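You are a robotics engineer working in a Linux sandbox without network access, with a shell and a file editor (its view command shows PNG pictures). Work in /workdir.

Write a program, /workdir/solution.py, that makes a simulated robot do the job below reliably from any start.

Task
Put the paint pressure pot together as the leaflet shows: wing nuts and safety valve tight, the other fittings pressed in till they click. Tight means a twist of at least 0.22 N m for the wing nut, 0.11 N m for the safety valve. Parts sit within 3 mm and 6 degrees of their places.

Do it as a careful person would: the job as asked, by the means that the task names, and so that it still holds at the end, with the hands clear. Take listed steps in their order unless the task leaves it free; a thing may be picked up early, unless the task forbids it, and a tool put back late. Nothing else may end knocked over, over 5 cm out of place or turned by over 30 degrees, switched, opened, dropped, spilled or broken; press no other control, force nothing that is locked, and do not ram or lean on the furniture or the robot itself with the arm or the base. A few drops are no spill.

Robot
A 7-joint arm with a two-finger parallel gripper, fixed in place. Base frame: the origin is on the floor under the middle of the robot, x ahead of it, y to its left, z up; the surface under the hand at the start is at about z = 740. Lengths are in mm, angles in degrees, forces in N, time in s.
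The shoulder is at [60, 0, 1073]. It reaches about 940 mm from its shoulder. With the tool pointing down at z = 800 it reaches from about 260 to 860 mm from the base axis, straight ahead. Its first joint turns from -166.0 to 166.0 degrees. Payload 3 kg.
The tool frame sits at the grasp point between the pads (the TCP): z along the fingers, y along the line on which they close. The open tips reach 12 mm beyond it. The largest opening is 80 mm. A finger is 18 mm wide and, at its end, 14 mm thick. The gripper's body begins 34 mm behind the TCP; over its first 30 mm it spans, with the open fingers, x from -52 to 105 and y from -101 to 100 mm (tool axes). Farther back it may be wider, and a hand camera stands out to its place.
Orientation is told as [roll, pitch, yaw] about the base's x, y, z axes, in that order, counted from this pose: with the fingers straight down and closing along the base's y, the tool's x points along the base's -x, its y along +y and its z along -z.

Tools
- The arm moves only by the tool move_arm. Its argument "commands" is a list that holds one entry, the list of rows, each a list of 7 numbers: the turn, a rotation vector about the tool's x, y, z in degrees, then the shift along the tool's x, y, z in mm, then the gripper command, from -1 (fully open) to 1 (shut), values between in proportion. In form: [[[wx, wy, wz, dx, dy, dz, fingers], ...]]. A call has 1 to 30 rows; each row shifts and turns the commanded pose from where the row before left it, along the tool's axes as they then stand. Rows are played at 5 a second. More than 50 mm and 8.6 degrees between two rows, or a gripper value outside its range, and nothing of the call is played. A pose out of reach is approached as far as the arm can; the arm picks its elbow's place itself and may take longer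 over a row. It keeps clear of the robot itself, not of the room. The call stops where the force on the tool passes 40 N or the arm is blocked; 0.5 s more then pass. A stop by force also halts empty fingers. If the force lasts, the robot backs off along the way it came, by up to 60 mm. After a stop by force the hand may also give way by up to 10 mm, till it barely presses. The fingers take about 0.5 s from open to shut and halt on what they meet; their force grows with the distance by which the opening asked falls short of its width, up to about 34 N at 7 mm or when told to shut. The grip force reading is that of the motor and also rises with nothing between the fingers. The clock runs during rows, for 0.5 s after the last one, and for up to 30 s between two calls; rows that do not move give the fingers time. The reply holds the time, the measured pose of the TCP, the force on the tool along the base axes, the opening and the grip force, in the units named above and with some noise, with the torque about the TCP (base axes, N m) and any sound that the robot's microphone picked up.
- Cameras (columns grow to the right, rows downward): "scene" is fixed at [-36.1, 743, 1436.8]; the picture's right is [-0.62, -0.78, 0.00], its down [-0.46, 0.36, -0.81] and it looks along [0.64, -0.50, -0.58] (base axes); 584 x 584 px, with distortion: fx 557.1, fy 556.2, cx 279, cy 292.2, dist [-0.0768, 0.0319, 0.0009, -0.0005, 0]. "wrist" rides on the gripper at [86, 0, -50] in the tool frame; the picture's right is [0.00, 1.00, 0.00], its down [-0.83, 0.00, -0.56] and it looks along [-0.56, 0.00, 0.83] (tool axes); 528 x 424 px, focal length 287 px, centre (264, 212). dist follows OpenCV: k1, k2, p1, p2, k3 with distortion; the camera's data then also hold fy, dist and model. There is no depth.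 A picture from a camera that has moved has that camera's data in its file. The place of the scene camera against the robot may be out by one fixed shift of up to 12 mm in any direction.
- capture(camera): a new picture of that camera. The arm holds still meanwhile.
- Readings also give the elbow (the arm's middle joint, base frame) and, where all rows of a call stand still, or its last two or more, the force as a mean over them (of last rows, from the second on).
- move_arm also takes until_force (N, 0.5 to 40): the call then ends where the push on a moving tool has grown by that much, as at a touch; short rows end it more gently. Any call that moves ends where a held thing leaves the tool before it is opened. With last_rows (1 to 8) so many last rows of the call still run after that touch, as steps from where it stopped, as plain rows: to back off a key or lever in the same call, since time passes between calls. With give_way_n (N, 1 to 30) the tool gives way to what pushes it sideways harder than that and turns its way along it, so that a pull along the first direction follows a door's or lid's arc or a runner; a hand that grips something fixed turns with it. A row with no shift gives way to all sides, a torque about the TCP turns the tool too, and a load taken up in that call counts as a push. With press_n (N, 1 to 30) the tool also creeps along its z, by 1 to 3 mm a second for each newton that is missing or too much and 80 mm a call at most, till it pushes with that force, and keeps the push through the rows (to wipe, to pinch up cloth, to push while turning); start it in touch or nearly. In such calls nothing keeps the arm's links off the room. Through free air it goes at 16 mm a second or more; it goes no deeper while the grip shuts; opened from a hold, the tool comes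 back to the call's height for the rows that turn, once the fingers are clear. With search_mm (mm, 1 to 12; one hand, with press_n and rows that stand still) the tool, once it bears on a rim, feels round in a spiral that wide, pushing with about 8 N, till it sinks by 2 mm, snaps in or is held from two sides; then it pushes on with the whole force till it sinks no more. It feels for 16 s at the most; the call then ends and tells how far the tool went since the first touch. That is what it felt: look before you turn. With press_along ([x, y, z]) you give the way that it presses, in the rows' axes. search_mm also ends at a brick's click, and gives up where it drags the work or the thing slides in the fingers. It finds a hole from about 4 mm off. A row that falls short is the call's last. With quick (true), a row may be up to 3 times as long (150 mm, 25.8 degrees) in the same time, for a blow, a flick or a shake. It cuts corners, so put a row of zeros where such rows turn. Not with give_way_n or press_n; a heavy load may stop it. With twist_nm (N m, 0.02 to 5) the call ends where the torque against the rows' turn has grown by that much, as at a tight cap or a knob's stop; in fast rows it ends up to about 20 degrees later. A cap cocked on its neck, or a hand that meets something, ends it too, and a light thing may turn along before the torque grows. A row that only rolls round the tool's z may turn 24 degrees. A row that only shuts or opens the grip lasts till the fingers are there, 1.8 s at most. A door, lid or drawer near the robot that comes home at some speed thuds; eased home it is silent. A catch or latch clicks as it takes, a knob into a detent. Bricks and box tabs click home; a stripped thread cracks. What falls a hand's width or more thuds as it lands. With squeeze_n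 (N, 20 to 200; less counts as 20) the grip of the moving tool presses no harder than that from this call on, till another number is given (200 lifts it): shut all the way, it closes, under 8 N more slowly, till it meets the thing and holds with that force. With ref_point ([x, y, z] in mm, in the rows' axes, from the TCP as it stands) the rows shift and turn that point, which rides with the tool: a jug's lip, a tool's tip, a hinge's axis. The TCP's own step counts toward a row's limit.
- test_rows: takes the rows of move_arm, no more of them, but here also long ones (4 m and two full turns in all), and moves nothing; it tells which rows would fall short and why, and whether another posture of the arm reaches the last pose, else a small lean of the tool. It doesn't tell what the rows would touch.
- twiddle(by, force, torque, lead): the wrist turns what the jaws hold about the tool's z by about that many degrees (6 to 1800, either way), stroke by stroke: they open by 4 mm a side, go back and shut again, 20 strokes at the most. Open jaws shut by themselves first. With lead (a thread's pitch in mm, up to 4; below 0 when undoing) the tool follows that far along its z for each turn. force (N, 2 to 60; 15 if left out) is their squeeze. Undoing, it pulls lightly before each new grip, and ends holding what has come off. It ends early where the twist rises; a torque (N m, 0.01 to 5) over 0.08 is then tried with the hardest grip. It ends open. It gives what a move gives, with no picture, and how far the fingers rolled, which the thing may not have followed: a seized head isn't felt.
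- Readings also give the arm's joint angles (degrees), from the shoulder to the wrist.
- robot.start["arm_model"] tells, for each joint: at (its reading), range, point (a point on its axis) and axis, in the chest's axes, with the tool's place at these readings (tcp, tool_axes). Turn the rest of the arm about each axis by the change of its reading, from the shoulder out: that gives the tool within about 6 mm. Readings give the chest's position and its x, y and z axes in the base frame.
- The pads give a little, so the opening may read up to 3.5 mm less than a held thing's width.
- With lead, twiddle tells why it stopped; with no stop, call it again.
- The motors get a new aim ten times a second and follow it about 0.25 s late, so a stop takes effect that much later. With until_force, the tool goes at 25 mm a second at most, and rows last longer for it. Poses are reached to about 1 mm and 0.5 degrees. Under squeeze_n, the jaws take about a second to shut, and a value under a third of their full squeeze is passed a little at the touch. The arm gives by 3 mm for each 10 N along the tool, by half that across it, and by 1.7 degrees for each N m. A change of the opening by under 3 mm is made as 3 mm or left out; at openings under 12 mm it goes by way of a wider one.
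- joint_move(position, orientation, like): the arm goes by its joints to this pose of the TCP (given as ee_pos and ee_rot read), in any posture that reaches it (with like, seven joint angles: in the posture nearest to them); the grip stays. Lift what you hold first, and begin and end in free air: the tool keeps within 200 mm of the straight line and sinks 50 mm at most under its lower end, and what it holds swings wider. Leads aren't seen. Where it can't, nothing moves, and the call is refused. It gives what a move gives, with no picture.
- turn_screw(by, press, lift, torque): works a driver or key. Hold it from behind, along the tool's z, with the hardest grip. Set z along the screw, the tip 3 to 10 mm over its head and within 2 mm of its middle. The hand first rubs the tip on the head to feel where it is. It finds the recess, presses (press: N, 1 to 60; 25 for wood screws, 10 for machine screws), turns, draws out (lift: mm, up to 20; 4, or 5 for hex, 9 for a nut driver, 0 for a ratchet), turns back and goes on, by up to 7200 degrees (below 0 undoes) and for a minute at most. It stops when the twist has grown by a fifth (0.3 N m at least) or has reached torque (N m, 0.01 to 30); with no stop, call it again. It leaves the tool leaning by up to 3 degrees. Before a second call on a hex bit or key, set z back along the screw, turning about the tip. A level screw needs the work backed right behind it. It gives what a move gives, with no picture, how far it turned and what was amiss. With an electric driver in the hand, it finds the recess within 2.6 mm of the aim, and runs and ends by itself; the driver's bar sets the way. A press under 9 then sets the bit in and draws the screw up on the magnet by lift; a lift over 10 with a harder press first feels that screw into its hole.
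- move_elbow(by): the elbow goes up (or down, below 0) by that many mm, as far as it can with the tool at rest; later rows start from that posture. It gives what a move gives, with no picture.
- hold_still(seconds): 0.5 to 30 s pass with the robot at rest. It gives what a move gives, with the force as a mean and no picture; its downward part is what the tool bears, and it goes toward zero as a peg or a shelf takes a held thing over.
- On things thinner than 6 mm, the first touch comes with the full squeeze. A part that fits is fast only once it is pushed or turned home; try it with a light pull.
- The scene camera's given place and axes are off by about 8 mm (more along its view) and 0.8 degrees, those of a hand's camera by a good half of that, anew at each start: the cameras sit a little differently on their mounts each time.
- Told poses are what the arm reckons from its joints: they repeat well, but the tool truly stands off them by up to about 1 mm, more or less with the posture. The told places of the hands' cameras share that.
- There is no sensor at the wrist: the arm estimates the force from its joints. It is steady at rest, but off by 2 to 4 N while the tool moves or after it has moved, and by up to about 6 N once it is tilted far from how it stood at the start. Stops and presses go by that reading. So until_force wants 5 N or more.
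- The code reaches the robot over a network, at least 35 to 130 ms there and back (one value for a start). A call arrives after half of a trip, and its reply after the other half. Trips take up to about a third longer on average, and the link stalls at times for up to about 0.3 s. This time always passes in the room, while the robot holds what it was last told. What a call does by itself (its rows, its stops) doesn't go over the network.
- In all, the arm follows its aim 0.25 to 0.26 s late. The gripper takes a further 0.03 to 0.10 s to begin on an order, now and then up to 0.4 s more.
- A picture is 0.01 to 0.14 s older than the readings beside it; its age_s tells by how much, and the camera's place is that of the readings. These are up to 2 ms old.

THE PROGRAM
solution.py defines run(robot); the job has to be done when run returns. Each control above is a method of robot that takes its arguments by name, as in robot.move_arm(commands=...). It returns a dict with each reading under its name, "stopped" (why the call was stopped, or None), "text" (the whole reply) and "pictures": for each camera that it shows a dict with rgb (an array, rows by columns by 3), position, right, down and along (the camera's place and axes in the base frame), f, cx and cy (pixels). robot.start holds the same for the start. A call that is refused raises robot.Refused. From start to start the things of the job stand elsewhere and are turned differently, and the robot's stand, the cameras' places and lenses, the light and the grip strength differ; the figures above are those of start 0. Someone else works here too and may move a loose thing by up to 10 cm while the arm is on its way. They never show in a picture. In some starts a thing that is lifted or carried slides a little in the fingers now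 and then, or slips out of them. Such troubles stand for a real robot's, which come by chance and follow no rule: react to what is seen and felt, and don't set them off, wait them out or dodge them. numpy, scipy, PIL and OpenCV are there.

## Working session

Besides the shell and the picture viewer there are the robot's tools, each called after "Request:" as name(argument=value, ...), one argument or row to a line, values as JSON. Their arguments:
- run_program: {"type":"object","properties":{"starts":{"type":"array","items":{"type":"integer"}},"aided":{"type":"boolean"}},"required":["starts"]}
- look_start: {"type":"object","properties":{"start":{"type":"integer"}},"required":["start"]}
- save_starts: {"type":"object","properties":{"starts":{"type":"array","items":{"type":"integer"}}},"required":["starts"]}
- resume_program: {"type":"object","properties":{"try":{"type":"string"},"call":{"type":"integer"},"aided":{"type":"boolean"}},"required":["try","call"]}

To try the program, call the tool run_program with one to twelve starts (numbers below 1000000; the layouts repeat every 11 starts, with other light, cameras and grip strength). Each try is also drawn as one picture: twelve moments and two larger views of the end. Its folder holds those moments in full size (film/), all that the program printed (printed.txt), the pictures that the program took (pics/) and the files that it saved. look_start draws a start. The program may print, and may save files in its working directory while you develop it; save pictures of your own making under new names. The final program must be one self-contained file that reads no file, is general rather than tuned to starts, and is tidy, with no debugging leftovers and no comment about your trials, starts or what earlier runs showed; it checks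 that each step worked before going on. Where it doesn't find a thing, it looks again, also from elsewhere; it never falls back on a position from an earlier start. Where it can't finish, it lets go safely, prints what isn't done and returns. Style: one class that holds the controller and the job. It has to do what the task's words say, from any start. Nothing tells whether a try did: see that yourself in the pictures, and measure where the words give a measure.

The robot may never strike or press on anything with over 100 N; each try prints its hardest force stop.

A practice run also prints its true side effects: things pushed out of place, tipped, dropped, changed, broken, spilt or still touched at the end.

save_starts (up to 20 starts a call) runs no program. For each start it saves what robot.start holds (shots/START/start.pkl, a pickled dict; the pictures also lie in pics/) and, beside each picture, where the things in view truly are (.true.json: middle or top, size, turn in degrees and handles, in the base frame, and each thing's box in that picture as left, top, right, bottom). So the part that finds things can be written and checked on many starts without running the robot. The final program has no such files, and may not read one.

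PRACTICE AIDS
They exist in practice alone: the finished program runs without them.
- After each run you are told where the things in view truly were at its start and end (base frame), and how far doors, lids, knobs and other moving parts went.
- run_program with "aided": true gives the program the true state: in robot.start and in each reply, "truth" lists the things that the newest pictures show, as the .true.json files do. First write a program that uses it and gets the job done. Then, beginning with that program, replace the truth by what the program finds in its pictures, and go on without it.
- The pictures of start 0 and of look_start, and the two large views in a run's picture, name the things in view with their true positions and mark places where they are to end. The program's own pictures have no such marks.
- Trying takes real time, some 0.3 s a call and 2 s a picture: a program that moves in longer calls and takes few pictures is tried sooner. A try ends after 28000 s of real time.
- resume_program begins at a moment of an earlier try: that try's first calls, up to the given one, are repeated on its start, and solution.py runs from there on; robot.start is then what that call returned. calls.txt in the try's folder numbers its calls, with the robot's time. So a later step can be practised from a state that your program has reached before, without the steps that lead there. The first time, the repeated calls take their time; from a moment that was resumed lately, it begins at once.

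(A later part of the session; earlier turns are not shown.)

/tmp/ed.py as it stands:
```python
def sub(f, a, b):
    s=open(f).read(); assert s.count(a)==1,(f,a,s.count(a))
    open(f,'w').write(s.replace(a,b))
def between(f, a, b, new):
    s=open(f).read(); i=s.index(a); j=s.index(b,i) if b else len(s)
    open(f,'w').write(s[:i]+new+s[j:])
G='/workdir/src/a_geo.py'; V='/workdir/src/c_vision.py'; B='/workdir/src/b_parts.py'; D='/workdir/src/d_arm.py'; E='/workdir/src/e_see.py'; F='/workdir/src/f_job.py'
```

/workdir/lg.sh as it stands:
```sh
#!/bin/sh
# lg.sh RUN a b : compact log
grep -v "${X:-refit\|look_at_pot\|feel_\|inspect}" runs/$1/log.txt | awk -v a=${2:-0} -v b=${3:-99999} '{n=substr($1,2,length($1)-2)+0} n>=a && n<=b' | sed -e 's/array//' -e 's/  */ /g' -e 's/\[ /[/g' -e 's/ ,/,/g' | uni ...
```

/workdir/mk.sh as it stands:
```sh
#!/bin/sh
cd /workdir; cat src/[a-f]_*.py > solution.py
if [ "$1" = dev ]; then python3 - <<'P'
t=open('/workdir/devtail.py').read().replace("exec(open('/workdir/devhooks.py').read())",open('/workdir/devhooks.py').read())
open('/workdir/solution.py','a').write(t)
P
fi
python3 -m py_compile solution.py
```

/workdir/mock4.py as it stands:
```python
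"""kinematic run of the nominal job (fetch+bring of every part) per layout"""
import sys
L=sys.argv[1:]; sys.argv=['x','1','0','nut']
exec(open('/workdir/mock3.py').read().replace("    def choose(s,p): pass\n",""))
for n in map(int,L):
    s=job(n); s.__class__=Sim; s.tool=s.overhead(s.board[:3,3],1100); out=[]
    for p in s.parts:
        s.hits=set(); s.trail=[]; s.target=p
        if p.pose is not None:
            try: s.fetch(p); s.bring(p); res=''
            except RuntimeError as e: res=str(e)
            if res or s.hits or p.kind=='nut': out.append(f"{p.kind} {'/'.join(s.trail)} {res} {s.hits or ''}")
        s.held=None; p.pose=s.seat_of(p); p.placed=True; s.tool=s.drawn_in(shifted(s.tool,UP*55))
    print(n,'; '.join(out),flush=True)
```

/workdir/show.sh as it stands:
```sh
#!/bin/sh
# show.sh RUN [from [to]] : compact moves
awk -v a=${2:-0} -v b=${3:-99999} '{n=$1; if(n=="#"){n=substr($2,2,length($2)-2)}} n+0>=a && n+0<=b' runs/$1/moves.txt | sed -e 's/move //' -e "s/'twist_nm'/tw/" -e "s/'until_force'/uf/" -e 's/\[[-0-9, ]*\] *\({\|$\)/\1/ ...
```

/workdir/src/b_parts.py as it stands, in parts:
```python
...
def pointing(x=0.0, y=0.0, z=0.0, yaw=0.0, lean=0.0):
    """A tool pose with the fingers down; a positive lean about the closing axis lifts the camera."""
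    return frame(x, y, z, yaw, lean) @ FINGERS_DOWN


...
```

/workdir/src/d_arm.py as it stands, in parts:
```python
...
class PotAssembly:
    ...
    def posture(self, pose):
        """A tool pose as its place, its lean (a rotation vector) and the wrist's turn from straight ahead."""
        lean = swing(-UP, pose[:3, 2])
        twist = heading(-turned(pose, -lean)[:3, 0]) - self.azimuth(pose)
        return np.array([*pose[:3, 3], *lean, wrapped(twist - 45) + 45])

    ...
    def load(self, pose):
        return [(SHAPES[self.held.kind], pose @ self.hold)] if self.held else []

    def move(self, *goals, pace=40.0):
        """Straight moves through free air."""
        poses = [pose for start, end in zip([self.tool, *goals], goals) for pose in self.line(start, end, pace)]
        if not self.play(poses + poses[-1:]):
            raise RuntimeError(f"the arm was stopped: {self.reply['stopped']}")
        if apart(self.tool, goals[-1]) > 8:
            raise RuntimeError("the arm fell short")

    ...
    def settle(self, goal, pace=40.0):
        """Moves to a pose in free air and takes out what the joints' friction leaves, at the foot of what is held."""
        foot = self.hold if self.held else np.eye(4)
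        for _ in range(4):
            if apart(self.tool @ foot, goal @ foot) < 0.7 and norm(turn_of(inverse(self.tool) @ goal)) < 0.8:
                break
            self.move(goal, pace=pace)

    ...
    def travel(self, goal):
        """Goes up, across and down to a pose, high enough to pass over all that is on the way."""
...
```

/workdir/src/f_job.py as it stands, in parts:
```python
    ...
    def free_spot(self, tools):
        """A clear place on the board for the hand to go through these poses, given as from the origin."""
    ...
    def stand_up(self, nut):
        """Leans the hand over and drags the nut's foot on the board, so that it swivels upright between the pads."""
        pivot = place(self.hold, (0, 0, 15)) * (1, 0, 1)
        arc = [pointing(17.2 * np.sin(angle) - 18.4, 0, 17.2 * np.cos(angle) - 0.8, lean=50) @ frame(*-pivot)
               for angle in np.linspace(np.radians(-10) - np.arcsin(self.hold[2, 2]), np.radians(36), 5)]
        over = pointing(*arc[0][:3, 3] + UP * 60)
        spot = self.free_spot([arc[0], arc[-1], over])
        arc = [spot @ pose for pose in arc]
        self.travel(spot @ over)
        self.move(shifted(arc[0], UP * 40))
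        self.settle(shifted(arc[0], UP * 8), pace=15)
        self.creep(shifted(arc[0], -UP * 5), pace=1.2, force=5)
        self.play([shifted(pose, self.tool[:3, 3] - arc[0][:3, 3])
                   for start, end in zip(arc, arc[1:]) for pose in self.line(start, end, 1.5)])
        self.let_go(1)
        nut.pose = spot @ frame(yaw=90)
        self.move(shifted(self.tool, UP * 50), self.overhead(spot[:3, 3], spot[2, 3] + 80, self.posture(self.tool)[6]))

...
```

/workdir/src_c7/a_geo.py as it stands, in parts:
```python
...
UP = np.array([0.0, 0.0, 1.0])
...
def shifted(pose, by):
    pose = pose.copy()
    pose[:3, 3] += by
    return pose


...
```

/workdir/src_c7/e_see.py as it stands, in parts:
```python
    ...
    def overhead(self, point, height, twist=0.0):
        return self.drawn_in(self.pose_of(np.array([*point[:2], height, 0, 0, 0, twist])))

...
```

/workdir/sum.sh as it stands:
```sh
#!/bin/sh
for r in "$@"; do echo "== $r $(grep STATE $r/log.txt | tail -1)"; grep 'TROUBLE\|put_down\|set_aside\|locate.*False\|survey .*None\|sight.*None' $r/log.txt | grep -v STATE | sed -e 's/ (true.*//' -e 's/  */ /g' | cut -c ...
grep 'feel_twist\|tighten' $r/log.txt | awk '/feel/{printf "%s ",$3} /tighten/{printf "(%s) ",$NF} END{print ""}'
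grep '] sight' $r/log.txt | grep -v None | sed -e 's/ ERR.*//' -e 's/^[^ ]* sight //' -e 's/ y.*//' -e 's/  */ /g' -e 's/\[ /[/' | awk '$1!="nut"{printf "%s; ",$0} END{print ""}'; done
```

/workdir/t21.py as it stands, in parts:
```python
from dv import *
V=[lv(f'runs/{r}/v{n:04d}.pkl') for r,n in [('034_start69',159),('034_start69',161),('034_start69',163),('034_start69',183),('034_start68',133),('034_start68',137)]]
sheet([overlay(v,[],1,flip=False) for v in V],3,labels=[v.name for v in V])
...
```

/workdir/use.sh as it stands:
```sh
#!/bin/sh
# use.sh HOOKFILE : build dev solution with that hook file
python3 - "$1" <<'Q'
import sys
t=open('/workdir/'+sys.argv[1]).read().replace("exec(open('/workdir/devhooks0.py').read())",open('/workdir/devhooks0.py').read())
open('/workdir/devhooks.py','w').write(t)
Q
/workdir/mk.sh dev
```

```bash
cd /workdir && cat > /tmp/e14.py <<'E'
exec(open('/tmp/ed.py').read())
between(F,"        over = pointing(*arc[0][:3, 3] + UP * 60)","        self.settle(shifted(arc[0], UP * 8)",'''        way_in = [pointing(*arc[0][:3, 3] + UP * rise, lean=lean) for rise, lean in ((60, 0), (50, 25), (40, 50))]
        way_in += [shifted(arc[0], UP * 20)]
        spot = self.free_spot([arc[0], arc[-1], *way_in])
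        arc, way_in = ([spot @ pose for pose in poses] for poses in (arc, way_in))
        self.travel(way_in[0])
        self.move(*way_in[1:])
''')
sub(F,"        self.move(shifted(self.tool, UP * 50), self.overhead(spot[:3, 3], spot[2, 3] + 80, self.posture(self.tool)[6]))","        self.move(shifted(self.tool, UP * 25), *way_in[2::-1])")
E
python3 /tmp/e14.py; grep -n "def stand_up" -A22 src/f_job.py; (timeout 570 python3 mock3.py 1 8 nut 0 1 2 3  2>&1 | cut -c1-200 > /tmp/o1.txt &); timeout 560 python3 mock4.py 0 1 2 3 4 5 6 7 8 9 10 2>&1 | sed -e 's/; valve.*//' | cut -c1-200; sleep 15; cat /tmp/o1.txt
```

```text
194:    def stand_up(self, nut):
195-        """Leans the hand over and drags the nut's foot on the board, so that it swivels upright between the pads."""
196-        pivot = place(self.hold, (0, 0, 15)) * (1, 0, 1)
197-        arc = [pointing(17.2 * np.sin(angle) - 18.4, 0, 17.2 * np.cos(angle) - 0.8, lean=50) @ frame(*-pivot)
198-               for angle in np.linspace(np.radians(-10) - np.arcsin(self.hold[2, 2]), np.radians(36), 5)]
199-        way_in = [pointing(*arc[0][:3, 3] + UP * rise, lean=lean) for rise, lean in ((60, 0), (50, 25), (40, 50))]
200-        way_in += [shifted(arc[0], UP * 20)]
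201-        spot = self.free_spot([arc[0], arc[-1], *way_in])
202-        arc, way_in = ([spot @ pose for pose in poses] for poses in (arc, way_in))
203-        self.travel(way_in[0])
204-        self.move(*way_in[1:])
205-        self.settle(shifted(arc[0], UP * 8), pace=15)
206-        self.creep(shifted(arc[0], -UP * 5), pace=1.2, force=5)
207-        self.play([shifted(pose, self.tool[:3, 3] - arc[0][:3, 3])
208-                   for start, end in zip(arc, arc[1:]) for pose in self.line(start, end, 1.5)])
209-        self.let_go(1)
210-        nut.pose = spot @ frame(yaw=90)
211-        self.move(shifted(self.tool, UP * 25), *way_in[2::-1])
212-
213-    def fetch(self, part):
214-        """Takes a part up in a grip in which it can be fitted."""
215-        for _ in range(6):
216-            grip = self.approach(part)
nut {}
0 nut stand0/fit0  ; nut stand0/fit0  ; nut stand0/fit0  ; nut stand0/fit0  {'hand@stand_up<stand_up<fetch[(0, 0, [0])]'}
1 nut stand0/fit0  ; nut stand25/fit0  ; nut lay0/stand0/fit0  ; nut lay0/stand0/fit0  
2 nut stand0/fit0  ; nut stand0/fit0  ; nut stand0/fit0  {'hand@stand_up<stand_up<fetch[(0, 0, [0])]'}; nut lay0/stand0/fit0  
3 nut stand0/fit0  ; nut stand0/fit0  ; nut stand0/fit0  ; nut lay0/stand0/fit0  
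4 nut stand0/fit0  ; nut stand0/fit0  ; nut lay0/stand0/fit0  ; nut lay0/stand0/fit0  
5 nut stand0/fit0  ; nut stand0/fit0  ; nut stand0/fit0  ; nut lay12/stand0/fit0  
6 nut fit0  ; nut stand0/fit0  ; nut lay0/stand0/fit0  ; nut lay0/stand0/fit0  
7 nut stand0/fit0  ; nut stand0/fit0  ; nut stand0/fit0  ; nut lay12/stand0/fit0  
8 nut stand0/fit0  ; nut stand0/fit0  ; nut stand0/fit0  ; nut lay12/stand0/fit0  
9 nut stand0/fit0  ; nut stand0/fit0  ; nut stand0/fit0  {'hand@stand_up<stand_up<fetch[(0, 0, [0])]'}; nut lay0/stand0/fit0  
10 nut stand0/fit0  ; nut stand0/fit4  ; nut lay12/stand0/fit0  ; nut lay0/stand0/fit8  
0 [-76.  76.] t0 h0 [] the hand can't get at the nut  2s
1 [-33.  93.] t90 h-60 [] the hand can't get at the nut  15s
3 [-14. 101.] t124 h105 [] the hand can't get at the nut  13s
3 [-100. -101.] t90 h30 [] the hand can't get at the nut  12s
nut {'ok': 28, "the hand can't get at the nut": 4}
```

```bash
cd /workdir && ./use.sh devhooks0.py
```

```text
(no output)
```

Request:
run_program(
  starts=[80,82,83,85],
  aided=true,
)

```text
start 80: the program ran to its end; ended at 1263 s after 578 calls; force stops 0; side effects: none; picture: runs/037_start80/film.png
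truly, at the start (base frame, mm): pot liner middle [783.0, -254.0, 813.0], turned 149.0 degrees; lid gasket middle [746.0, -55.0, 766.0], turned -90.0 degrees; pot lid middle [721.0, 385.0, 782.0], turned -90.0 degrees; wing nut middle [538.0, 501.0, 760.0], turned -105.0 degrees; wing nut middle [596.0, 537.0, 760.0], turned 95.0 degrees; wing nut middle [575.0, 414.0, 760.0], turned 118.0 degrees; wing nut middle [500.0, 251.0, 760.0], turned 16.0 degrees; pickup tube middle [556.0, -25.0, 837.0], turned -90.0 degrees; air regulator middle [556.0, -90.0, 789.0], turned -90.0 degrees; regulator knob middle [565.0, 357.0, 763.0], turned -62.0 degrees; pressure gauge middle [483.0, -171.0, 761.0], turned -109.0 degrees; safety valve middle [556.0, -225.0, 785.0], turned -90.0 degrees; pressure pot middle [706.0, 145.0, 831.0], turned -90.0 degrees; paint pot board middle [671.0, 145.0, 776.0], turned -90.0 degrees
truly, at the end (base frame, mm): pot lid middle [705.0, 145.0, 905.0], turned -90.0 degrees; wing nut middle [647.0, 86.0, 904.0], turned 19.0 degrees; wing nut middle [648.0, 203.0, 904.0], turned 7.0 degrees; wing nut middle [764.0, 85.0, 904.0], turned 24.0 degrees; wing nut middle [765.0, 202.0, 904.0], turned 29.0 degrees; pickup tube middle [705.0, 191.0, 856.0], turned -81.0 degrees; air regulator middle [705.0, 145.0, 940.0], turned -31.0 degrees; regulator knob middle [705.0, 145.0, 971.0], turned -41.0 degrees; pressure gauge middle [705.0, 95.0, 918.0], turned -69.0 degrees; safety valve middle [655.0, 145.0, 919.0], turned -40.0 degrees; pressure pot middle [706.0, 144.0, 831.0], turned -90.0 degrees; paint pot board middle [671.0, 145.0, 776.0], turned -90.0 degrees; leaflet middle [1032.0, 339.0, 873.0], turned -91.0 degrees
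Trouble: the knob doesn't show in the fingers
Trouble: the knob doesn't show in the fingers
The pot is put together.

start 82: the program ran to its end; ended at 1229 s after 583 calls; force stops 0; side effects: none; picture: runs/037_start82/film.png
truly, at the start (base frame, mm): pot liner middle [795.0, 401.0, 813.0], turned -52.0 degrees; lid gasket middle [602.0, 453.0, 766.0], turned -45.0 degrees; pot lid middle [273.0, 747.0, 782.0], turned -45.0 degrees; wing nut middle [100.0, 796.0, 760.0], turned -105.0 degrees; wing nut middle [69.0, 714.0, 760.0], turned 62.0 degrees; wing nut middle [113.0, 622.0, 760.0], turned -43.0 degrees; wing nut middle [272.0, 445.0, 760.0], turned -6.0 degrees; pickup tube middle [446.0, 340.0, 837.0], turned -45.0 degrees; air regulator middle [492.0, 294.0, 789.0], turned -45.0 degrees; regulator knob middle [467.0, 238.0, 763.0], turned 122.0 degrees; pressure gauge middle [692.0, 176.0, 761.0], turned -128.0 degrees; safety valve middle [588.0, 199.0, 785.0], turned -45.0 degrees
truly, at the end (base frame, mm): pot lid middle [434.0, 565.0, 905.0], turned -46.0 degrees; wing nut middle [435.0, 649.0, 904.0], turned 70.0 degrees; wing nut middle [350.0, 568.0, 904.0], turned 50.0 degrees; wing nut middle [431.0, 483.0, 904.0], turned 73.0 degrees; wing nut middle [516.0, 564.0, 904.0], turned 68.0 degrees; pickup tube middle [402.0, 599.0, 856.0], turned 5.0 degrees; air regulator middle [434.0, 565.0, 940.0], turned 13.0 degrees; regulator knob middle [434.0, 565.0, 971.0], turned 166.0 degrees; pressure gauge middle [468.0, 529.0, 918.0], turned -93.0 degrees; safety valve middle [398.0, 531.0, 919.0], turned 3.0 degrees; pressure pot middle [433.0, 566.0, 831.0], turned -47.0 degrees; paint pot board middle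 [408.0, 542.0, 776.0], turned -45.0 degrees; leaflet middle [562.0, 906.0, 873.0], turned -45.0 degrees
Trouble: the liner doesn't sit right
Trouble: the nut slipped out of the fingers
The pot is put together.

start 83: the program ran to its end; ended at 1121 s after 516 calls; force stops 1, the hardest at 40 N; side effects: none; picture: runs/037_start83/film.png
truly, at the start (base frame, mm): pot liner middle [782.0, -279.0, 813.0], turned -11.0 degrees; lid gasket middle [746.0, -105.0, 766.0], turned -90.0 degrees; pot lid middle [721.0, 335.0, 782.0], turned -90.0 degrees; wing nut middle [600.0, 478.0, 760.0], turned 160.0 degrees; wing nut middle [528.0, 516.0, 760.0], turned -10.0 degrees; wing nut middle [536.0, 345.0, 763.0], turned 0.0 degrees; wing nut middle [492.0, 249.0, 760.0], turned 179.0 degrees; pickup tube middle [556.0, -75.0, 837.0], turned -90.0 degrees; air regulator middle [556.0, -140.0, 789.0], turned -90.0 degrees; regulator knob middle [503.0, 175.0, 763.0], turned -88.0 degrees; pressure gauge middle [538.0, 16.0, 773.0], turned 91.0 degrees; safety valve middle [556.0, -275.0, 785.0], turned -90.0 degrees
truly, at the end (base frame, mm): pot lid middle [705.0, 94.0, 905.0], turned -90.0 degrees; wing nut middle [647.0, 36.0, 904.0], turned 15.0 degrees; wing nut middle [765.0, 36.0, 904.0], turned 27.0 degrees; wing nut middle [647.0, 153.0, 904.0], turned 132.0 degrees; wing nut middle [765.0, 154.0, 904.0], turned 19.0 degrees; pickup tube middle [705.0, 140.0, 856.0], turned -30.0 degrees; air regulator middle [705.0, 94.0, 940.0], turned -31.0 degrees; regulator knob middle [705.0, 94.0, 971.0], turned -108.0 degrees; pressure gauge middle [705.0, 44.0, 918.0], turned 90.0 degrees; safety valve middle [655.0, 94.0, 919.0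], turned -40.0 degrees; pressure pot middle [706.0, 95.0, 831.0], turned -90.0 degrees; paint pot board middle [671.0, 95.0, 776.0], turned -90.0 degrees; leaflet middle [1006.0, 317.0, 873.0], turned -95.0 degrees
The pot is put together.

start 85: the program ran to its end; ended at 1362 s after 622 calls; force stops 0; side effects: none; picture: runs/037_start85/film.png
truly, at the start (base frame, mm): pot liner middle [728.0, 199.0, 810.0], turned 2.0 degrees; lid gasket middle [531.0, 383.0, 766.0], turned -45.0 degrees; pot lid middle [202.0, 676.0, 782.0], turned -45.0 degrees; wing nut middle [90.0, 778.0, 760.0], turned 18.0 degrees; wing nut middle [-20.0, 613.0, 760.0], turned -31.0 degrees; wing nut middle [1.0, 710.0, 760.0], turned -39.0 degrees; wing nut middle [319.0, 324.0, 760.0], turned 171.0 degrees; pickup tube middle [375.0, 269.0, 837.0], turned -45.0 degrees; air regulator middle [421.0, 223.0, 789.0], turned -45.0 degrees; regulator knob middle [94.0, 479.0, 763.0], turned 165.0 degrees; pressure gauge middle [330.0, 208.0, 761.0], turned -38.0 degrees; safety valve middle [517.0, 128.0, 785.0], turned -45.0 degrees
truly, at the end (base frame, mm): pot lid middle [363.0, 496.0, 905.0], turned -46.0 degrees; wing nut middle [279.0, 498.0, 904.0], turned 64.0 degrees; wing nut middle [360.0, 413.0, 904.0], turned 51.0 degrees; wing nut middle [445.0, 494.0, 904.0], turned -105.0 degrees; wing nut middle [364.0, 579.0, 904.0], turned 75.0 degrees; pickup tube middle [331.0, 530.0, 856.0], turned -26.0 degrees; air regulator middle [363.0, 496.0, 940.0], turned -47.0 degrees; regulator knob middle [363.0, 496.0, 971.0], turned 179.0 degrees; pressure gauge middle [398.0, 460.0, 918.0], turned -5.0 degrees; safety valve middle [327.0, 462.0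, 919.0], turned -12.0 degrees; pressure pot middle [362.0, 496.0, 831.0], turned -46.0 degrees; paint pot board middle [337.0, 471.0, 776.0], turned -45.0 degrees; leaflet middle [473.0, 856.0, 873.0], turned -41.0 degrees
Trouble: the liner doesn't sit right
Trouble: the lid doesn't show in the fingers
Trouble: the lid doesn't show in the fingers
Trouble: the nut slipped out of the fingers
The pot is put together.
```

```bash
cd /workdir && ./sum.sh runs/037*; grep -n "stopped" runs/037_start83/moves.txt | grep -v "as much as was asked\|twist\|left the tool" | cut -c1-260 | head
```

```text
== runs/037_start80 [577] STATE knob t 1260.9 cpu 234
[173] sight nut None 
[278] put_down
[350] locate nut False None 
[543] TROUBLE in look_at_hold the knob doesn't show in the fingers
[545] TROUBLE in look_at_hold the knob doesn't show in the fingers
[552] put_down
[552] set_aside
0.70 (2223) 0.02 0.56 (2189) 0.54 (2194) 0.69 (2197) 0.09 0.68 (1084) 
liner [-1.5 -0.4 0.1] t0.1; gasket [-1.7 -0.4 -0.3] t0.5; lid [-0.9 0.8 -0.1] t0.3; valve [-0.5 0.2 -0.7] t0.1; tube [0.4 1.2 -1.6] t0.1; gauge [0.2 0.5 -0.3] t0.8; regulator [-0.8 1.7 -1.1] t1.2; knob [-2.1 -1.7 -0.4] t1.0; 
== runs/037_start82 [582] STATE knob t 1226.6 cpu 151
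[52] TROUBLE in inspect the liner doesn't sit right
[356] TROUBLE in put_down the nut slipped out of the fingers
[377] put_down
0.32 0.73 (2222) 0.01 0.62 (2187) 0.58 (2183) 0.80 (2196) 0.74 (1085) 
liner [-0.5 -2.6 -0.2] t0.4; liner [0.3 -3.1 0.3] t0.5; liner [0.2 -1.9 0.2] t0.1; gasket [-0.9 -1.4 -0.2] t0.4; lid [0. -0.1 0.3] t0.2; valve [1.2 0.3 -2.1] t0.2; tube [0.7 1.7 -1.6] t0.1; gauge [0.4 0.4 -0. ] t0.9; regulator [-1. 2. -1.8] t1.0; knob [-2.4 -2. -0.3] t0.7; knob [-1.5 -0.6 0. ] t0.9; 
== runs/037_start83 [515] STATE knob t 1118.7 cpu 124
[226] put_down
[319] put_down
0.57 (2190) 0.54 (2188) 0.66 (2196) 0.66 (2198) 0.57 (1083) 
liner [-0.6 -0.2 0.1] t0.2; gasket [-0.6 0.3 -0.3] t0.1; lid [-0.7 -0.4 0.1] t0.2; valve [0.7 0.2 -1.1] t0.3; tube [0. 1.4 -0.9] t0.3; gauge [0.2 0. -0.5] t0.4; regulator [-0.7 1.5 -1. ] t0.8; knob [-2.2 -1.2 -0.2] t1.1; 
== runs/037_start85 [621] STATE knob t 1360.0 cpu 226
[66] TROUBLE in inspect the liner doesn't sit right
[120] TROUBLE in look_at_hold the lid doesn't show in the fingers
[122] TROUBLE in look_at_hold the lid doesn't show in the fingers
[124] TROUBLE in look_at_hold the lid doesn't show in the fingers
[131] put_down
[131] set_aside
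[396] put_down
[409] TROUBLE in pick the nut slipped out of the fingers
0.64 (2216) 0.45 (2182) 0.84 (2207) 0.59 (2192) 0.32 (1097) 
liner [1.1 -2.9 0. ] t0.1; liner [1.2 -2.6 -0. ] t0.1; liner [1.8 -1.7 -0.1] t0.1; gasket [0.4 -1.5 0. ] t0.1; lid [1. -0.2 -0.1] t0.1; valve [0.1 0.3 -0.6] t0.1; tube [0.5 -0.1 -1.1] t0.4; gauge [0.1 -0.1 -0.1] t0.2; regulator [0.7 1. -0.5] t0.7; knob [-1. -2. -0.1] t1.2; 
189:98 move 3 {'press_along': [0.0017453283658983088, -0.008726522207103673, 0.9999604000354534], 'press_n': 5, 'search_mm': 3} t 207.5 [646.9, 153.6, 916.1] [0.7, 0.0, 159.5] F [1.1, -3.6, -0.9] T [0.38, 0.22, 0.04] op 16.2 27.2 [4, 22, 11, 114, -6, 46, -140]
310:174 move 3 {'press_along': [-0.013962180339145272, -0.012215809970987422, 0.9998279009444224], 'press_n': 5, 'search_mm': 3} t 384.5 [763.8, 35.1, 916.7] [0.6, 0.8, 50.4] F [1.9, -2.0, 0.1] T [0.26, 0.1, 0.09] op 16.2 27.4 [5, 37, -3, 87, 2, 57, -49] {'sto
536:318 move 1  t 721.6 [596.7, 335.0, 764.6] [0.0, 0.0, -43.1] F [1.9, -1.5, -0.3] T [0.18, 0.23, 0.05] op 55.8 0.0 [43, 42, -11, 106, 14, 33, 66] {'stopped': 'stopped in row 1: the force on the tool passed its limit at 40 N (the readings are from af', 'stopp
603:362 move 3 {'press_along': [-0.008726535498373935, 0.0, 0.9999619230641713], 'press_n': 5, 'search_mm': 3} t 805.7 [763.9, 152.2, 916.5] [-0.1, 0.3, 50.7] F [2.8, -1.6, -1.9] T [0.16, 0.51, 0.15] op 16.2 27.1 [7, 40, 6, 83, -5, 58, -36] {'stopped': 'stoppe
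840:491 move 3 {'press_along': [-0.003490651415223732, -2.168404344971009e-19, 0.9999939076577903], 'press_n': 5, 'search_mm': 3} t 1070.5 [704.6, 93.9, 944.3] [-0.4, 0.3, 119.7] F [0.1, -0.5, 0.0] T [0.12, 0.17, 0.08] op 35.4 27.1 [-4, 26, 14, 103, -8, 52, -1
880:510 move 3 {'press_along': [0.024432178152653153, 0.0017448073675458992, 0.9996999671491278], 'press_n': 5, 'search_mm': 3} t 1112.0 [704.5, 93.3, 976.9] [0.3, -1.3, 55.1] F [0.1, -1.0, -1.0] T [0.16, 0.09, -0.02] op 30.8 27.2 [-3, 23, 12, 102, -5, 55, -44
```

```bash
cd /workdir && W=170 ./show.sh 037_start83 310 321 | grep -v "refit\|hunt\|plan_grip"; echo; X="refit\|feel_\|plan_grip\|hunt" W=120 ./lg.sh 037_start82 34 72; echo; X="refit\|feel_\|plan_grip\|hunt" W=120 ./lg.sh 037_start85 44 90 | grep -v gasket
```

```text
310 5 {uf: 5} t 700.6 [494.8, 254.1, 764.6] [0.2, -0.2, 88.8] F [1.4, -1.5, -0.5] T [0.29, 0.25, 0.14] op 54.4 0.1 {'row 4: the force on the tool changed by as much as wa
311 4 {uf: 5} t 701.9 [495.1, 254.1, 764.6] [0.2, -0.2, 88.8] F [1.4, -1.6, -0.8] T [0.22, 0.29, 0.16] op 54.4 0.1 {'row 3: the force on the tool changed by as much as wa
312 4 {uf: 5} t 703.3 [495.2, 253.9, 764.5] [-0.1, 0.2, 89.1] F [1.7, -2.4, -0.2] T [0.25, 0.34, 0.08] op 54.4 0.0 {'row 4: the force on the tool changed by as much as wa
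313 1  t 704.9 [495.2, 253.9, 764.5] [-0.1, 0.2, 89.1] F [1.8, -1.9, -1.3] T [0.25, 0.33, 0.05] op 39.8 27.3 
314 10 {uf: 18} t 707.5 [494.7, 253.5, 809.4] [-0.1, 0.2, 89.1] F [1.9, -2.2, -2.5] T [0.33, 0.37, 0.03] op 39.8 26.9 
315 8  t 709.9 [631.9, 254.3, 888.5] [-0.1, 0.2, 89.1] F [1.7, -1.2, -0.4] T [0.26, 0.33, -0.04] op 39.8 26.9 
# [315] pick nut op 39.8 hold [17.4  0.3  5. ] [-1.0, -0.0, -0.01]
316 24  t 715.5 [596.6, 334.1, 795.0] [-0.3, 0.4, -42.6] F [0.4, -2.4, -0.6] T [0.35, 0.16, 0.14] op 39.8 26.4 
317 22 {uf: 6} t 720.6 [596.3, 334.7, 764.6] [0.0, 0.0, -43.1] F [0.8, -1.6, 1.9] T [0.19, 0.26, 0.08] op 39.8 26.9 
318 1  t 721.6 [596.7, 335.0, 764.6] [0.0, 0.0, -43.1] F [1.9, -1.5, -0.3] T [0.18, 0.23, 0.05] op 55.8 0.0 {'row 1: the force on the tool passed its limit at 40 N (the r
319 3  t 722.9 [597.1, 335.2, 803.8] [0.0, 0.0, -43.1] F [1.4, -0.6, -1.5] T [0.08, 0.18, 0.14] op 55.8 0.1 
# [319] put_down
320 26  t 729.2 [597.1, 335.0, 825.7] [0.2, 0.2, 136.6] F [1.2, -1.4, -0.7] T [0.3, 0.28, -0.19] op 52.8 0.0 
321 capture 
# [321] locate nut True [584.6 344.9 760.1] t90.5 y46.0 ERR [ 0.6 -1.8  0. ] (true t90 y46.0)

[34] pick liner op 78.0 hold [32.5 -0. 116.6] [-0.27, -0.0, -0.96]
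[35] look_at_hold 0.70 [32.7 -0.8 116.5] [0.2 15.6 -0. ] ERR [0.5 -0.9 -0.4] (true t0 y-52.0)
[37] look_at_hold 0.56 [32.4 -0.8 116.8] [0.3 15.6 -0. ] ERR [1.7 -1.1 -0.4] (true t0 y73.0)
[37] look_at_pot [433.6 565.7 752. ] t0.0 y45.1 ERR [1.6 -0.3 -0.5] (true t0 y-45.0)
[38] bring [0.3 -0. 131.6] t0.2 y80.0
[41] look_at_hold 0.67 [32.8 -0.6 116.6] [0.2 15.6 -0. ] ERR [2.4 -1. -0.4] (true t0 y73.0)
[41] look_at_pot [433.9 565.2 752. ] t0.0 y45.0 ERR [1.9 -0.8 -0.5] (true t0 y-45.0)
[46] look_at_hold 0.58 [31.4 -0.6 116.8] [0.1 15. -0. ] ERR [1.2 -0.6 0.3] (true t0 y73.0)
[46] look_at_pot [433.9 565.2 752. ] t0.0 y45.0 ERR [1.9 -0.8 -0.5] (true t0 y-45.0)
[47] lower [-0.2 0.1 1.1] t0.2 y79.9 [-3.1, -1.6, -0.1]
[50] look_at_pot [433.8 565.7 752. ] t0.0 y45.1 ERR [1.8 -0.3 -0.5] (true t0 y-45.0)
[50] sight liner [-0.5 -2.6 -0.2] t0.4 y79.9 ERR [1.6 -0.8 -0. ] (true t0 y73.0)
[52] look_at_pot [433.3 566. 752. ] t0.0 y45.1 ERR [1.3 0. -0.5] (true t0 y-45.0)
[52] sight liner [0.3 -3.1 0.3] t0.5 y79.9 ERR [1.4 -0.3 0.5] (true t0 y73.0)
[52] TROUBLE in inspect the liner doesn't sit right
[55] locate liner True [435.9 564.8 757.4] t0.8 y125.0 ERR [1.6 0. 0.5] (true t0 y73.0)
[60] pick liner op 78.3 hold [0.1 0. 120.2] [0.01, -0.0, -1.0]
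[61] look_at_hold 0.60 [-1. 1.6 119.6] [-1. 0.1 0. ] ERR [1.7 -0.7 -0.1] (true t1 y73.0)
[63] look_at_hold 0.62 [-1.5 1.4 119.8] [-0.9 0. 0. ] ERR [1.8 -0.8 -0.1] (true t0 y73.0)
[63] look_at_pot [433.5 566. 752. ] t0.0 y44.9 ERR [1.5 -0.1 -0.5] (true t0 y-45.0)
[64] bring [-0.2 -0.5 132. ] t0.2 y80.0
[67] look_at_hold 0.73 [-1.1 1.5 119.6] [-1. 0.1 0. ] ERR [1.1 -0.8 -0.5] (true t0 y73.0)
[67] look_at_pot [433.4 565.7 752. ] t0.0 y44.8 ERR [1.4 -0.3 -0.5] (true t0 y-45.0)
[71] look_at_hold 0.70 [-1.1 1.5 119.6] [-1. 0.1 0. ] ERR [1.9 -0.4 0. ] (true t0 y73.0)
[71] look_at_pot [433.6 565.6 752. ] t0.0 y44.8 ERR [1.6 -0.4 -0.5] (true t0 y-45.0)

[44] look_at_hold 0.78 [-1.2 -0.6 120.9] [0.5 -0.1 0. ] ERR [0.6 0.4 -0.4] (true t0 y139.0)
[44] look_at_pot [362.1 495.6 752. ] t0.0 y44.7 ERR [1.1 -0.4 -0.5] (true t0 y-45.0)
[49] look_at_hold 0.74 [-1.2 -0.7 120.9] [0.5 -0.1 0. ] ERR [1.1 -0. -0.1] (true t0 y139.0)
[49] look_at_pot [362.5 495.6 752. ] t0.0 y44.7 ERR [1.5 -0.4 -0.5] (true t0 y-45.0)
[52] look_at_hold 0.71 [-1.2 -0.7 120.9] [0.5 -0.1 0. ] ERR [0.7 -0.5 -0.1] (true t0 y139.0)
[52] look_at_pot [362.4 495.5 752. ] t0.0 y44.7 ERR [1.4 -0.5 -0.5] (true t0 y-45.0)
[57] look_at_hold 0.64 [-1.2 -0.6 120.9] [0.5 -0.1 0. ] ERR [0.6 0.2 -0.6] (true t1 y139.0)
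[57] look_at_pot [362.5 495.8 752. ] t0.0 y44.7 ERR [1.5 -0.2 -0.5] (true t0 y-45.0)
[59] look_at_hold 0.62 [-1.4 -0.6 120.9] [0.5 -0.2 0. ] ERR [0.5 0.5 -0. ] (true t0 y139.0)
[59] look_at_pot [362.3 495.5 752. ] t0.0 y44.7 ERR [1.3 -0.5 -0.5] (true t0 y-45.0)
[61] lower [0. -0.7 0.9] t0.3 y90.2 [-0.5, 1.2, -1.9]
[64] look_at_pot [362.2 496.1 752. ] t0.0 y44.9 ERR [1.2 0.1 -0.5] (true t0 y-45.0)
[64] sight liner [1.1 -2.9 0. ] t0.1 y90.2 ERR [1.1 -0.2 0.2] (true t0 y139.0)
[66] look_at_pot [362. 495.8 752. ] t0.0 y45.0 ERR [1. -0.2 -0.5] (true t0 y-45.0)
[66] sight liner [1.2 -2.6 -0. ] t0.1 y90.2 ERR [0.7 -0.3 0.1] (true t0 y139.0)
[66] TROUBLE in inspect the liner doesn't sit right
[69] locate liner True [364.1 495.3 756.9] t0.5 y135.3 ERR [0.6 0. 0.1] (true t0 y139.0)
[74] pick liner op 77.6 hold [-0.2 -0. 121.6] [0.01, -0.0, -1.0]
[75] look_at_hold 0.52 [-4.2 1.6 120.3] [-0.6 -1.6 0. ] ERR [-0.4 1.4 0.7] (true t1 y138.0)
[77] look_at_hold 0.69 [-1.2 1.3 121.2] [-0.5 -0.3 0. ] ERR [0.8 -0.1 0. ] (true t1 y118.0)
[77] look_at_pot [362. 495.7 752. ] t0.0 y45.0 ERR [1.1 -0.3 -0.5] (true t0 y-45.0)
[80] look_at_hold 0.66 [-1.4 1.4 121.2] [-0.5 -0.4 0. ] ERR [0.7 0.5 0.3] (true t0 y118.0)
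[80] look_at_pot [362. 495.7 752. ] t0.0 y45.0 ERR [1. -0.3 -0.5] (true t0 y-45.0)
[80] bring [-0.3 0.3 132. ] t0.2 y70.0
[83] look_at_hold 0.75 [-1. 1.5 121.1] [-0.6 -0.2 0. ] ERR [1.2 -0.3 -0. ] (true t1 y118.0)
[83] look_at_pot [362.5 495.8 752. ] t0.0 y44.7 ERR [1.5 -0.2 -0.5] (true t0 y-45.0)
[88] look_at_hold 0.78 [-1.2 1.6 121.1] [-0.6 -0.3 0. ] ERR [1.2 0.7 0.5] (true t0 y118.0)
[88] look_at_pot [362.3 495.9 752. ] t0.0 y44.8 ERR [1.3 -0.1 -0.5] (true t0 y-45.0)
```

```bash
cd /workdir && cat t24.py; python3 t24.py 3 037_start80:543 037_start80:545 037_start85:120 037_start85:122 037_start82:50 037_start85:64 2>&1 | tail -3; ls runs/037_start80/v054*.pkl runs/037_start85/v01[12]*.pkl runs/037_start85/v006* runs/037_start82/v005*
```

```text
from dv import *
L=[a.split(':') for a in sys.argv[2:]]
ims=[]
for r,n in L:
    f=sorted(glob.glob(f'runs/{r}/v*.pkl'),key=lambda f:abs(int(f[-8:-4])-int(n)))[0]; v=lv(f); ims.append((overlay(v,[],1,flip=False),v.name))
sheet([i for i,_ in ims],int(sys.argv[1]),labels=[n for _,n in ims])
runs/037_start80/v0541.pkl
runs/037_start80/v0543.pkl
runs/037_start80/v0545.pkl
runs/037_start82/v0050.pkl
runs/037_start82/v0052.pkl
runs/037_start82/v0055.pkl
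runs/037_start85/v0064.pkl
runs/037_start85/v0066.pkl
runs/037_start85/v0069.pkl
runs/037_start85/v0110.pkl
runs/037_start85/v0112.pkl
runs/037_start85/v0120.pkl
runs/037_start85/v0122.pkl
runs/037_start85/v0124.pkl
```

View /tmp/m.png

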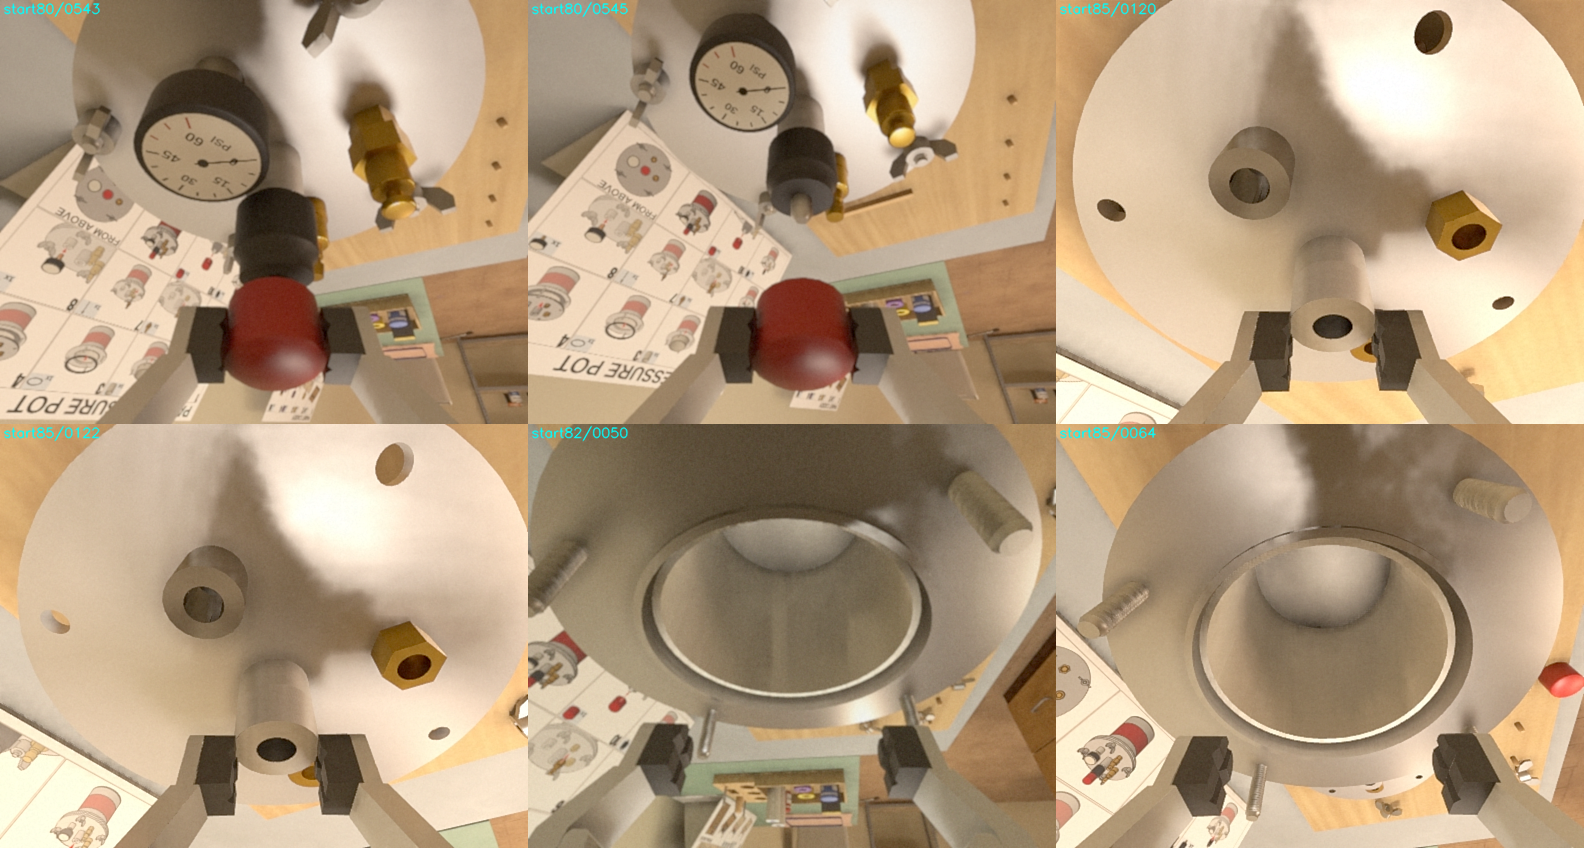

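```bash
cd /workdir && W=150 ./show.sh 037_start82 42 50 | grep -v "^#"; W=150 ./show.sh 037_start85 56 64 | grep -v "^#"; cat dv.py | head -50; python3 - <<'E'
from dv import *
for r,ns in (('037_start82',(37,41,46,50,52,55,63,67,71,74,75,76,77)),('037_start85',(49,52,57,59,64,66,69,80,83,88,91,92,93,94)),('037_start80',range(35,52)),('037_start83',range(35,52))):
    for n in ns:
        try: d=pickle.load(open(f'runs/{r}/v{n:04d}.pkl','rb'))
        except FileNotFoundError: continue
        T={t['name']:t for t in d['truth']}
        if 'pot liner' in T and 'pressure pot' in T: print(r[-2:],n,d['held'],np.round(d['pose'][0],1),np.subtract(T['pot liner']['centre'],T['pressure pot']['centre'])[:2],T['pot liner']['centre'],T['pot liner']['tilt'])
E
```

```text
42 2  t 111.5 [433.4, 564.6, 880.4] [0.4, -15.8, 125.0] F [0.6, -0.5, 0.2] T [-0.07, 0.12, 0.34] op 78.0 0.0 
43 2  t 112.5 [433.6, 565.8, 881.5] [0.0, -15.4, 125.1] F [0.6, -1.3, -0.6] T [0.06, 0.2, 0.13] op 78.0 0.0 
44 2  t 113.5 [433.6, 565.8, 881.4] [0.0, -15.4, 125.1] F [0.6, -1.4, -0.6] T [0.07, 0.21, 0.13] op 78.0 0.0 
45 2  t 114.5 [433.9, 564.2, 880.8] [0.3, -15.8, 125.0] F [-1.8, 0.3, -0.5] T [-0.19, -0.08, 0.14] op 78.0 0.1 
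46 capture 
47 2  t 116.2 [433.2, 565.4, 879.0] [0.2, -14.8, 125.0] F [-3.1, -1.6, -0.1] T [-0.04, -0.29, 0.05] op 78.0 0.1 
48 1  t 117.2 [433.2, 565.5, 879.0] [0.2, -14.8, 125.1] F [-3.2, -1.5, 0.9] T [-0.05, -0.3, 0.04] op 68.1 0.1 
49 4  t 118.5 [433.0, 565.2, 934.2] [0.2, -14.7, 125.1] F [-0.2, -1.6, 0.7] T [0.11, -0.02, -0.02] op 68.1 0.1 
50 capture 
56 2  t 126.3 [363.7, 494.3, 879.2] [1.1, 0.3, 119.8] F [0.4, 1.8, -2.0] T [-0.11, 0.04, -0.06] op 77.6 0.0 
57 capture 
58 2  t 128.0 [363.5, 495.1, 878.8] [0.4, 0.0, 119.8] F [-0.3, 1.6, -1.8] T [-0.06, 0.06, -0.09] op 77.6 0.1 
59 capture 
60 2  t 129.6 [362.6, 494.9, 879.6] [0.4, 0.0, 119.8] F [0.0, 1.9, -1.8] T [-0.01, 0.02, -0.19] op 77.6 0.0 
61 2  t 130.6 [363.5, 495.1, 878.8] [0.6, 0.5, 119.8] F [-0.5, 1.2, -1.9] T [0.01, -0.12, -0.15] op 77.6 0.1 
62 1  t 131.6 [363.5, 495.2, 878.8] [0.6, 0.5, 119.8] F [-0.5, 1.0, -0.7] T [0.02, -0.12, -0.15] op 67.6 0.1 
63 4  t 133.1 [363.4, 494.7, 933.5] [0.6, 0.5, 119.8] F [-0.6, 0.7, -0.1] T [0.29, -0.32, 0.0] op 67.6 0.1 
64 capture 
"""dev helpers on top of the src parts"""
import glob,pickle,sys,json
for f in sorted(glob.glob('/workdir/src/[a-c]_*.py')): exec(compile(open(f).read(),f,'exec'))
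np.set_printoptions(precision=2,suppress=True,linewidth=170)
D0=np.array([3.37,-2.42,-4.42,-0.05,0.27,-0.21])
def mount(d): return shifted(turned(np.eye(4),d[3:]),d[:3])
def pk(f,d=D0):
    p=pickle.load(open(f,'rb')); v=make_view(p); v.pose=v.told@mount(d); v.name=f.split('/')[-1]
    v.tool=np.eye(4); v.tool[:3,3],v.tool[:3,:3]=p['pose']; v.opening=p.get('opening',80); v.truth=p.get('truth'); return v
def overlay(v,things,sc=2,crop=None,flip=True):
    im=cv2.resize((255*(v.rgb[...,::-1]/255.)**.7).astype(np.uint8),None,fx=sc,fy=sc,interpolation=cv2.INTER_CUBIC)
    for i,(sh,T) in enumerate(things):
        P,N,_=contour(v,sh,T,[t for j,t in enumerate(things) if j!=i],gap=3)
        if len(P)<2: continue
        uv=project(v,P)[0]; m,c=nearest_edges(v,uv,N,1.5); g=c*np.exp(-.5*(m/.9)**2)
        for u,k in zip(uv,g): cv2.circle(im,tuple(np.clip(((u+.5)*sc-.5)*16,-1e5,1e5).astype(int).tolist()),11,(0,255,0) if k>.4 else (255,0,255),-1,cv2.LINE_AA,4)
    if crop is not None:
        c=((project(v,np.array(crop[0],float))[0])*sc).astype(int); h=crop[1]
        im=cv2.copyMakeBorder(im,h,h,h,h,cv2.BORDER_CONSTANT); c=np.clip(c,0,v.size*sc).astype(int); im=im[c[1]:c[1]+2*h,c[0]:c[0]+2*h]
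    return np.ascontiguousarray(im[::-1,::-1]) if flip and v.size[0]!=v.size[1] else im
def sheet(ims,cols,out='/tmp/m.png',labels=None):
    ims=list(ims)
    for im,l in zip(ims,labels or []): cv2.putText(im,str(l),(3,13),0,.45,(255,255,0),1,cv2.LINE_AA)
    while len(ims)%cols: ims.append(ims[0]*0)
    cv2.imwrite(out,np.vstack([np.hstack(ims[i:i+cols]) for i in range(0,len(ims),cols)]))
def desc(T): return '%s tilt %.1f yaw %.1f'%(T[:3,3].round(1),tilt(T),heading(T[:3,0]))
NAMES = dict(pot='pressure pot', liner='pot liner', gasket='lid gasket', lid='pot lid', nut='wing nut', valve='safety valve',
             tube='pickup tube', gauge='pressure gauge', regulator='air regulator', knob='regulator knob')
def lv(f,mount=None):
    p=pickle.load(open(f,'rb')); v=make_view(p); v.p=p; v.pose=v.told@(p['mount'] if mount is None else mount); v.name=f.split('/')[-2][4:]+'/'+f[-8:-4]; v.n=int(f[-8:-4])
    v.tool=np.eye(4); v.tool[:3,3],v.tool[:3,:3]=p['pose']; v.opening=p['opening']; v.truth=p['truth'] or []
    v.screens=[(fingers(round(v.opening)-2),v.tool),(PALM[:1],v.tool)]; return v
def dataset(run):
    fs=sorted(glob.glob(run+'/v0*.pkl')); last=pickle.load(open(fs[-1],'rb'))
    return [lv(f,last['mount']) for f in fs],last['board']
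def truepose(kind,t):
    P=skin_of(SHAPES[kind]); m=(P.min(0)+P.max(0))/2
    R=frame(yaw=t['yaw']+(0 if kind=='nut' else 90),roll=t['tilt'] if kind=='nut' else 0)
    return shifted(R,np.array(t['centre'])-R[:3,:3]@m)
def plain(v,c,h,sc):
    return overlay(v,[],sc,(c,h))
82 37 liner [ 434.2  564.6 1016.7] [1. 0.] [433.0, 566.0, 957.0] 0
82 41 liner [434.2 563.9 884.5] [ 0. -1.] [432.0, 565.0, 825.0] 0
82 46 liner [435.5 562.6 880.1] [ 2. -2.] [434.0, 564.0, 820.0] 0
82 50 None [434.8 563.6 933.5] [ 2. -2.] [434.0, 564.0, 818.0] 0
82 52 None [433.  565.1 944. ] [ 2. -2.] [434.0, 564.0, 818.0] 0
82 55 None [437.5 562.2 978.9] [ 2. -2.] [434.0, 564.0, 818.0] 0
82 63 liner [ 435.1  563.8 1016.5] [1. 0.] [433.0, 566.0, 958.0] 0
82 67 liner [435.1 563.7 882. ] [2. 0.] [434.0, 566.0, 824.0] 0
82 71 liner [434.9 563.1 879.5] [ 1. -1.] [433.0, 565.0, 821.0] 0
82 77 None [435.5 562.5 932.5] [ 1. -1.] [433.0, 565.0, 818.0] 0
85 49 liner [364.8 494.2 880.7] [ 2. -1.] [363.0, 495.0, 821.0] 0
85 52 liner [365.5 494.7 880.7] [3. 0.] [364.0, 496.0, 821.0] 0
85 57 liner [365.7 494.1 879.2] [ 3. -2.] [364.0, 494.0, 820.0] 1
85 59 liner [365.3 494.6 878.8] [ 3. -1.] [364.0, 495.0, 819.0] 0
85 64 None [365.5 494.8 933.6] [ 3. -1.] [364.0, 495.0, 818.0] 0
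85 66 None [362.9 495.5 943.2] [ 3. -1.] [364.0, 495.0, 818.0] 0
85 69 None [367.2 494.9 978.5] [ 3. -1.] [364.0, 495.0, 818.0] 0
85 80 liner [ 364.4  495.2 1010.4] [ 2. -1.] [363.0, 495.0, 950.0] 0
85 83 liner [363.3 496.7 886. ] [1. 1.] [362.0, 497.0, 826.0] 1
85 88 liner [364.4 495.1 881.5] [ 2. -1.] [363.0, 495.0, 821.0] 0
80 36 liner [ 781.7 -255.5  893.2] [  77. -400.] [783.0, -255.0, 833.0] 1
80 38 liner [ 702.6  142.9 1017.8] [-1. -1.] [705.0, 144.0, 958.0] 0
80 45 liner [703.4 142.4 884.1] [-1. -1.] [705.0, 144.0, 824.0] 0
80 50 liner [702.6 141.9 880.9] [-1. -2.] [705.0, 143.0, 821.0] 0
83 35 liner [ 705.6   93.1 1019. ] [1. 0.] [707.0, 95.0, 960.0] 0
83 40 liner [702.   93.1 886. ] [-3. -1.] [703.0, 94.0, 827.0] 0
83 42 liner [704.4  92.9 880.8] [-1. -1.] [705.0, 94.0, 821.0] 0
83 43 liner [704.4  92.9 880.7] [-1. -1.] [705.0, 94.0, 821.0] 0
83 48 None [704.   92.9 934.1] [-1.  0.] [705.0, 95.0, 818.0] 0
83 50 None [ 795.  -155.6  878.2] [-1.  0.] [705.0, 95.0, 818.0] 0
```

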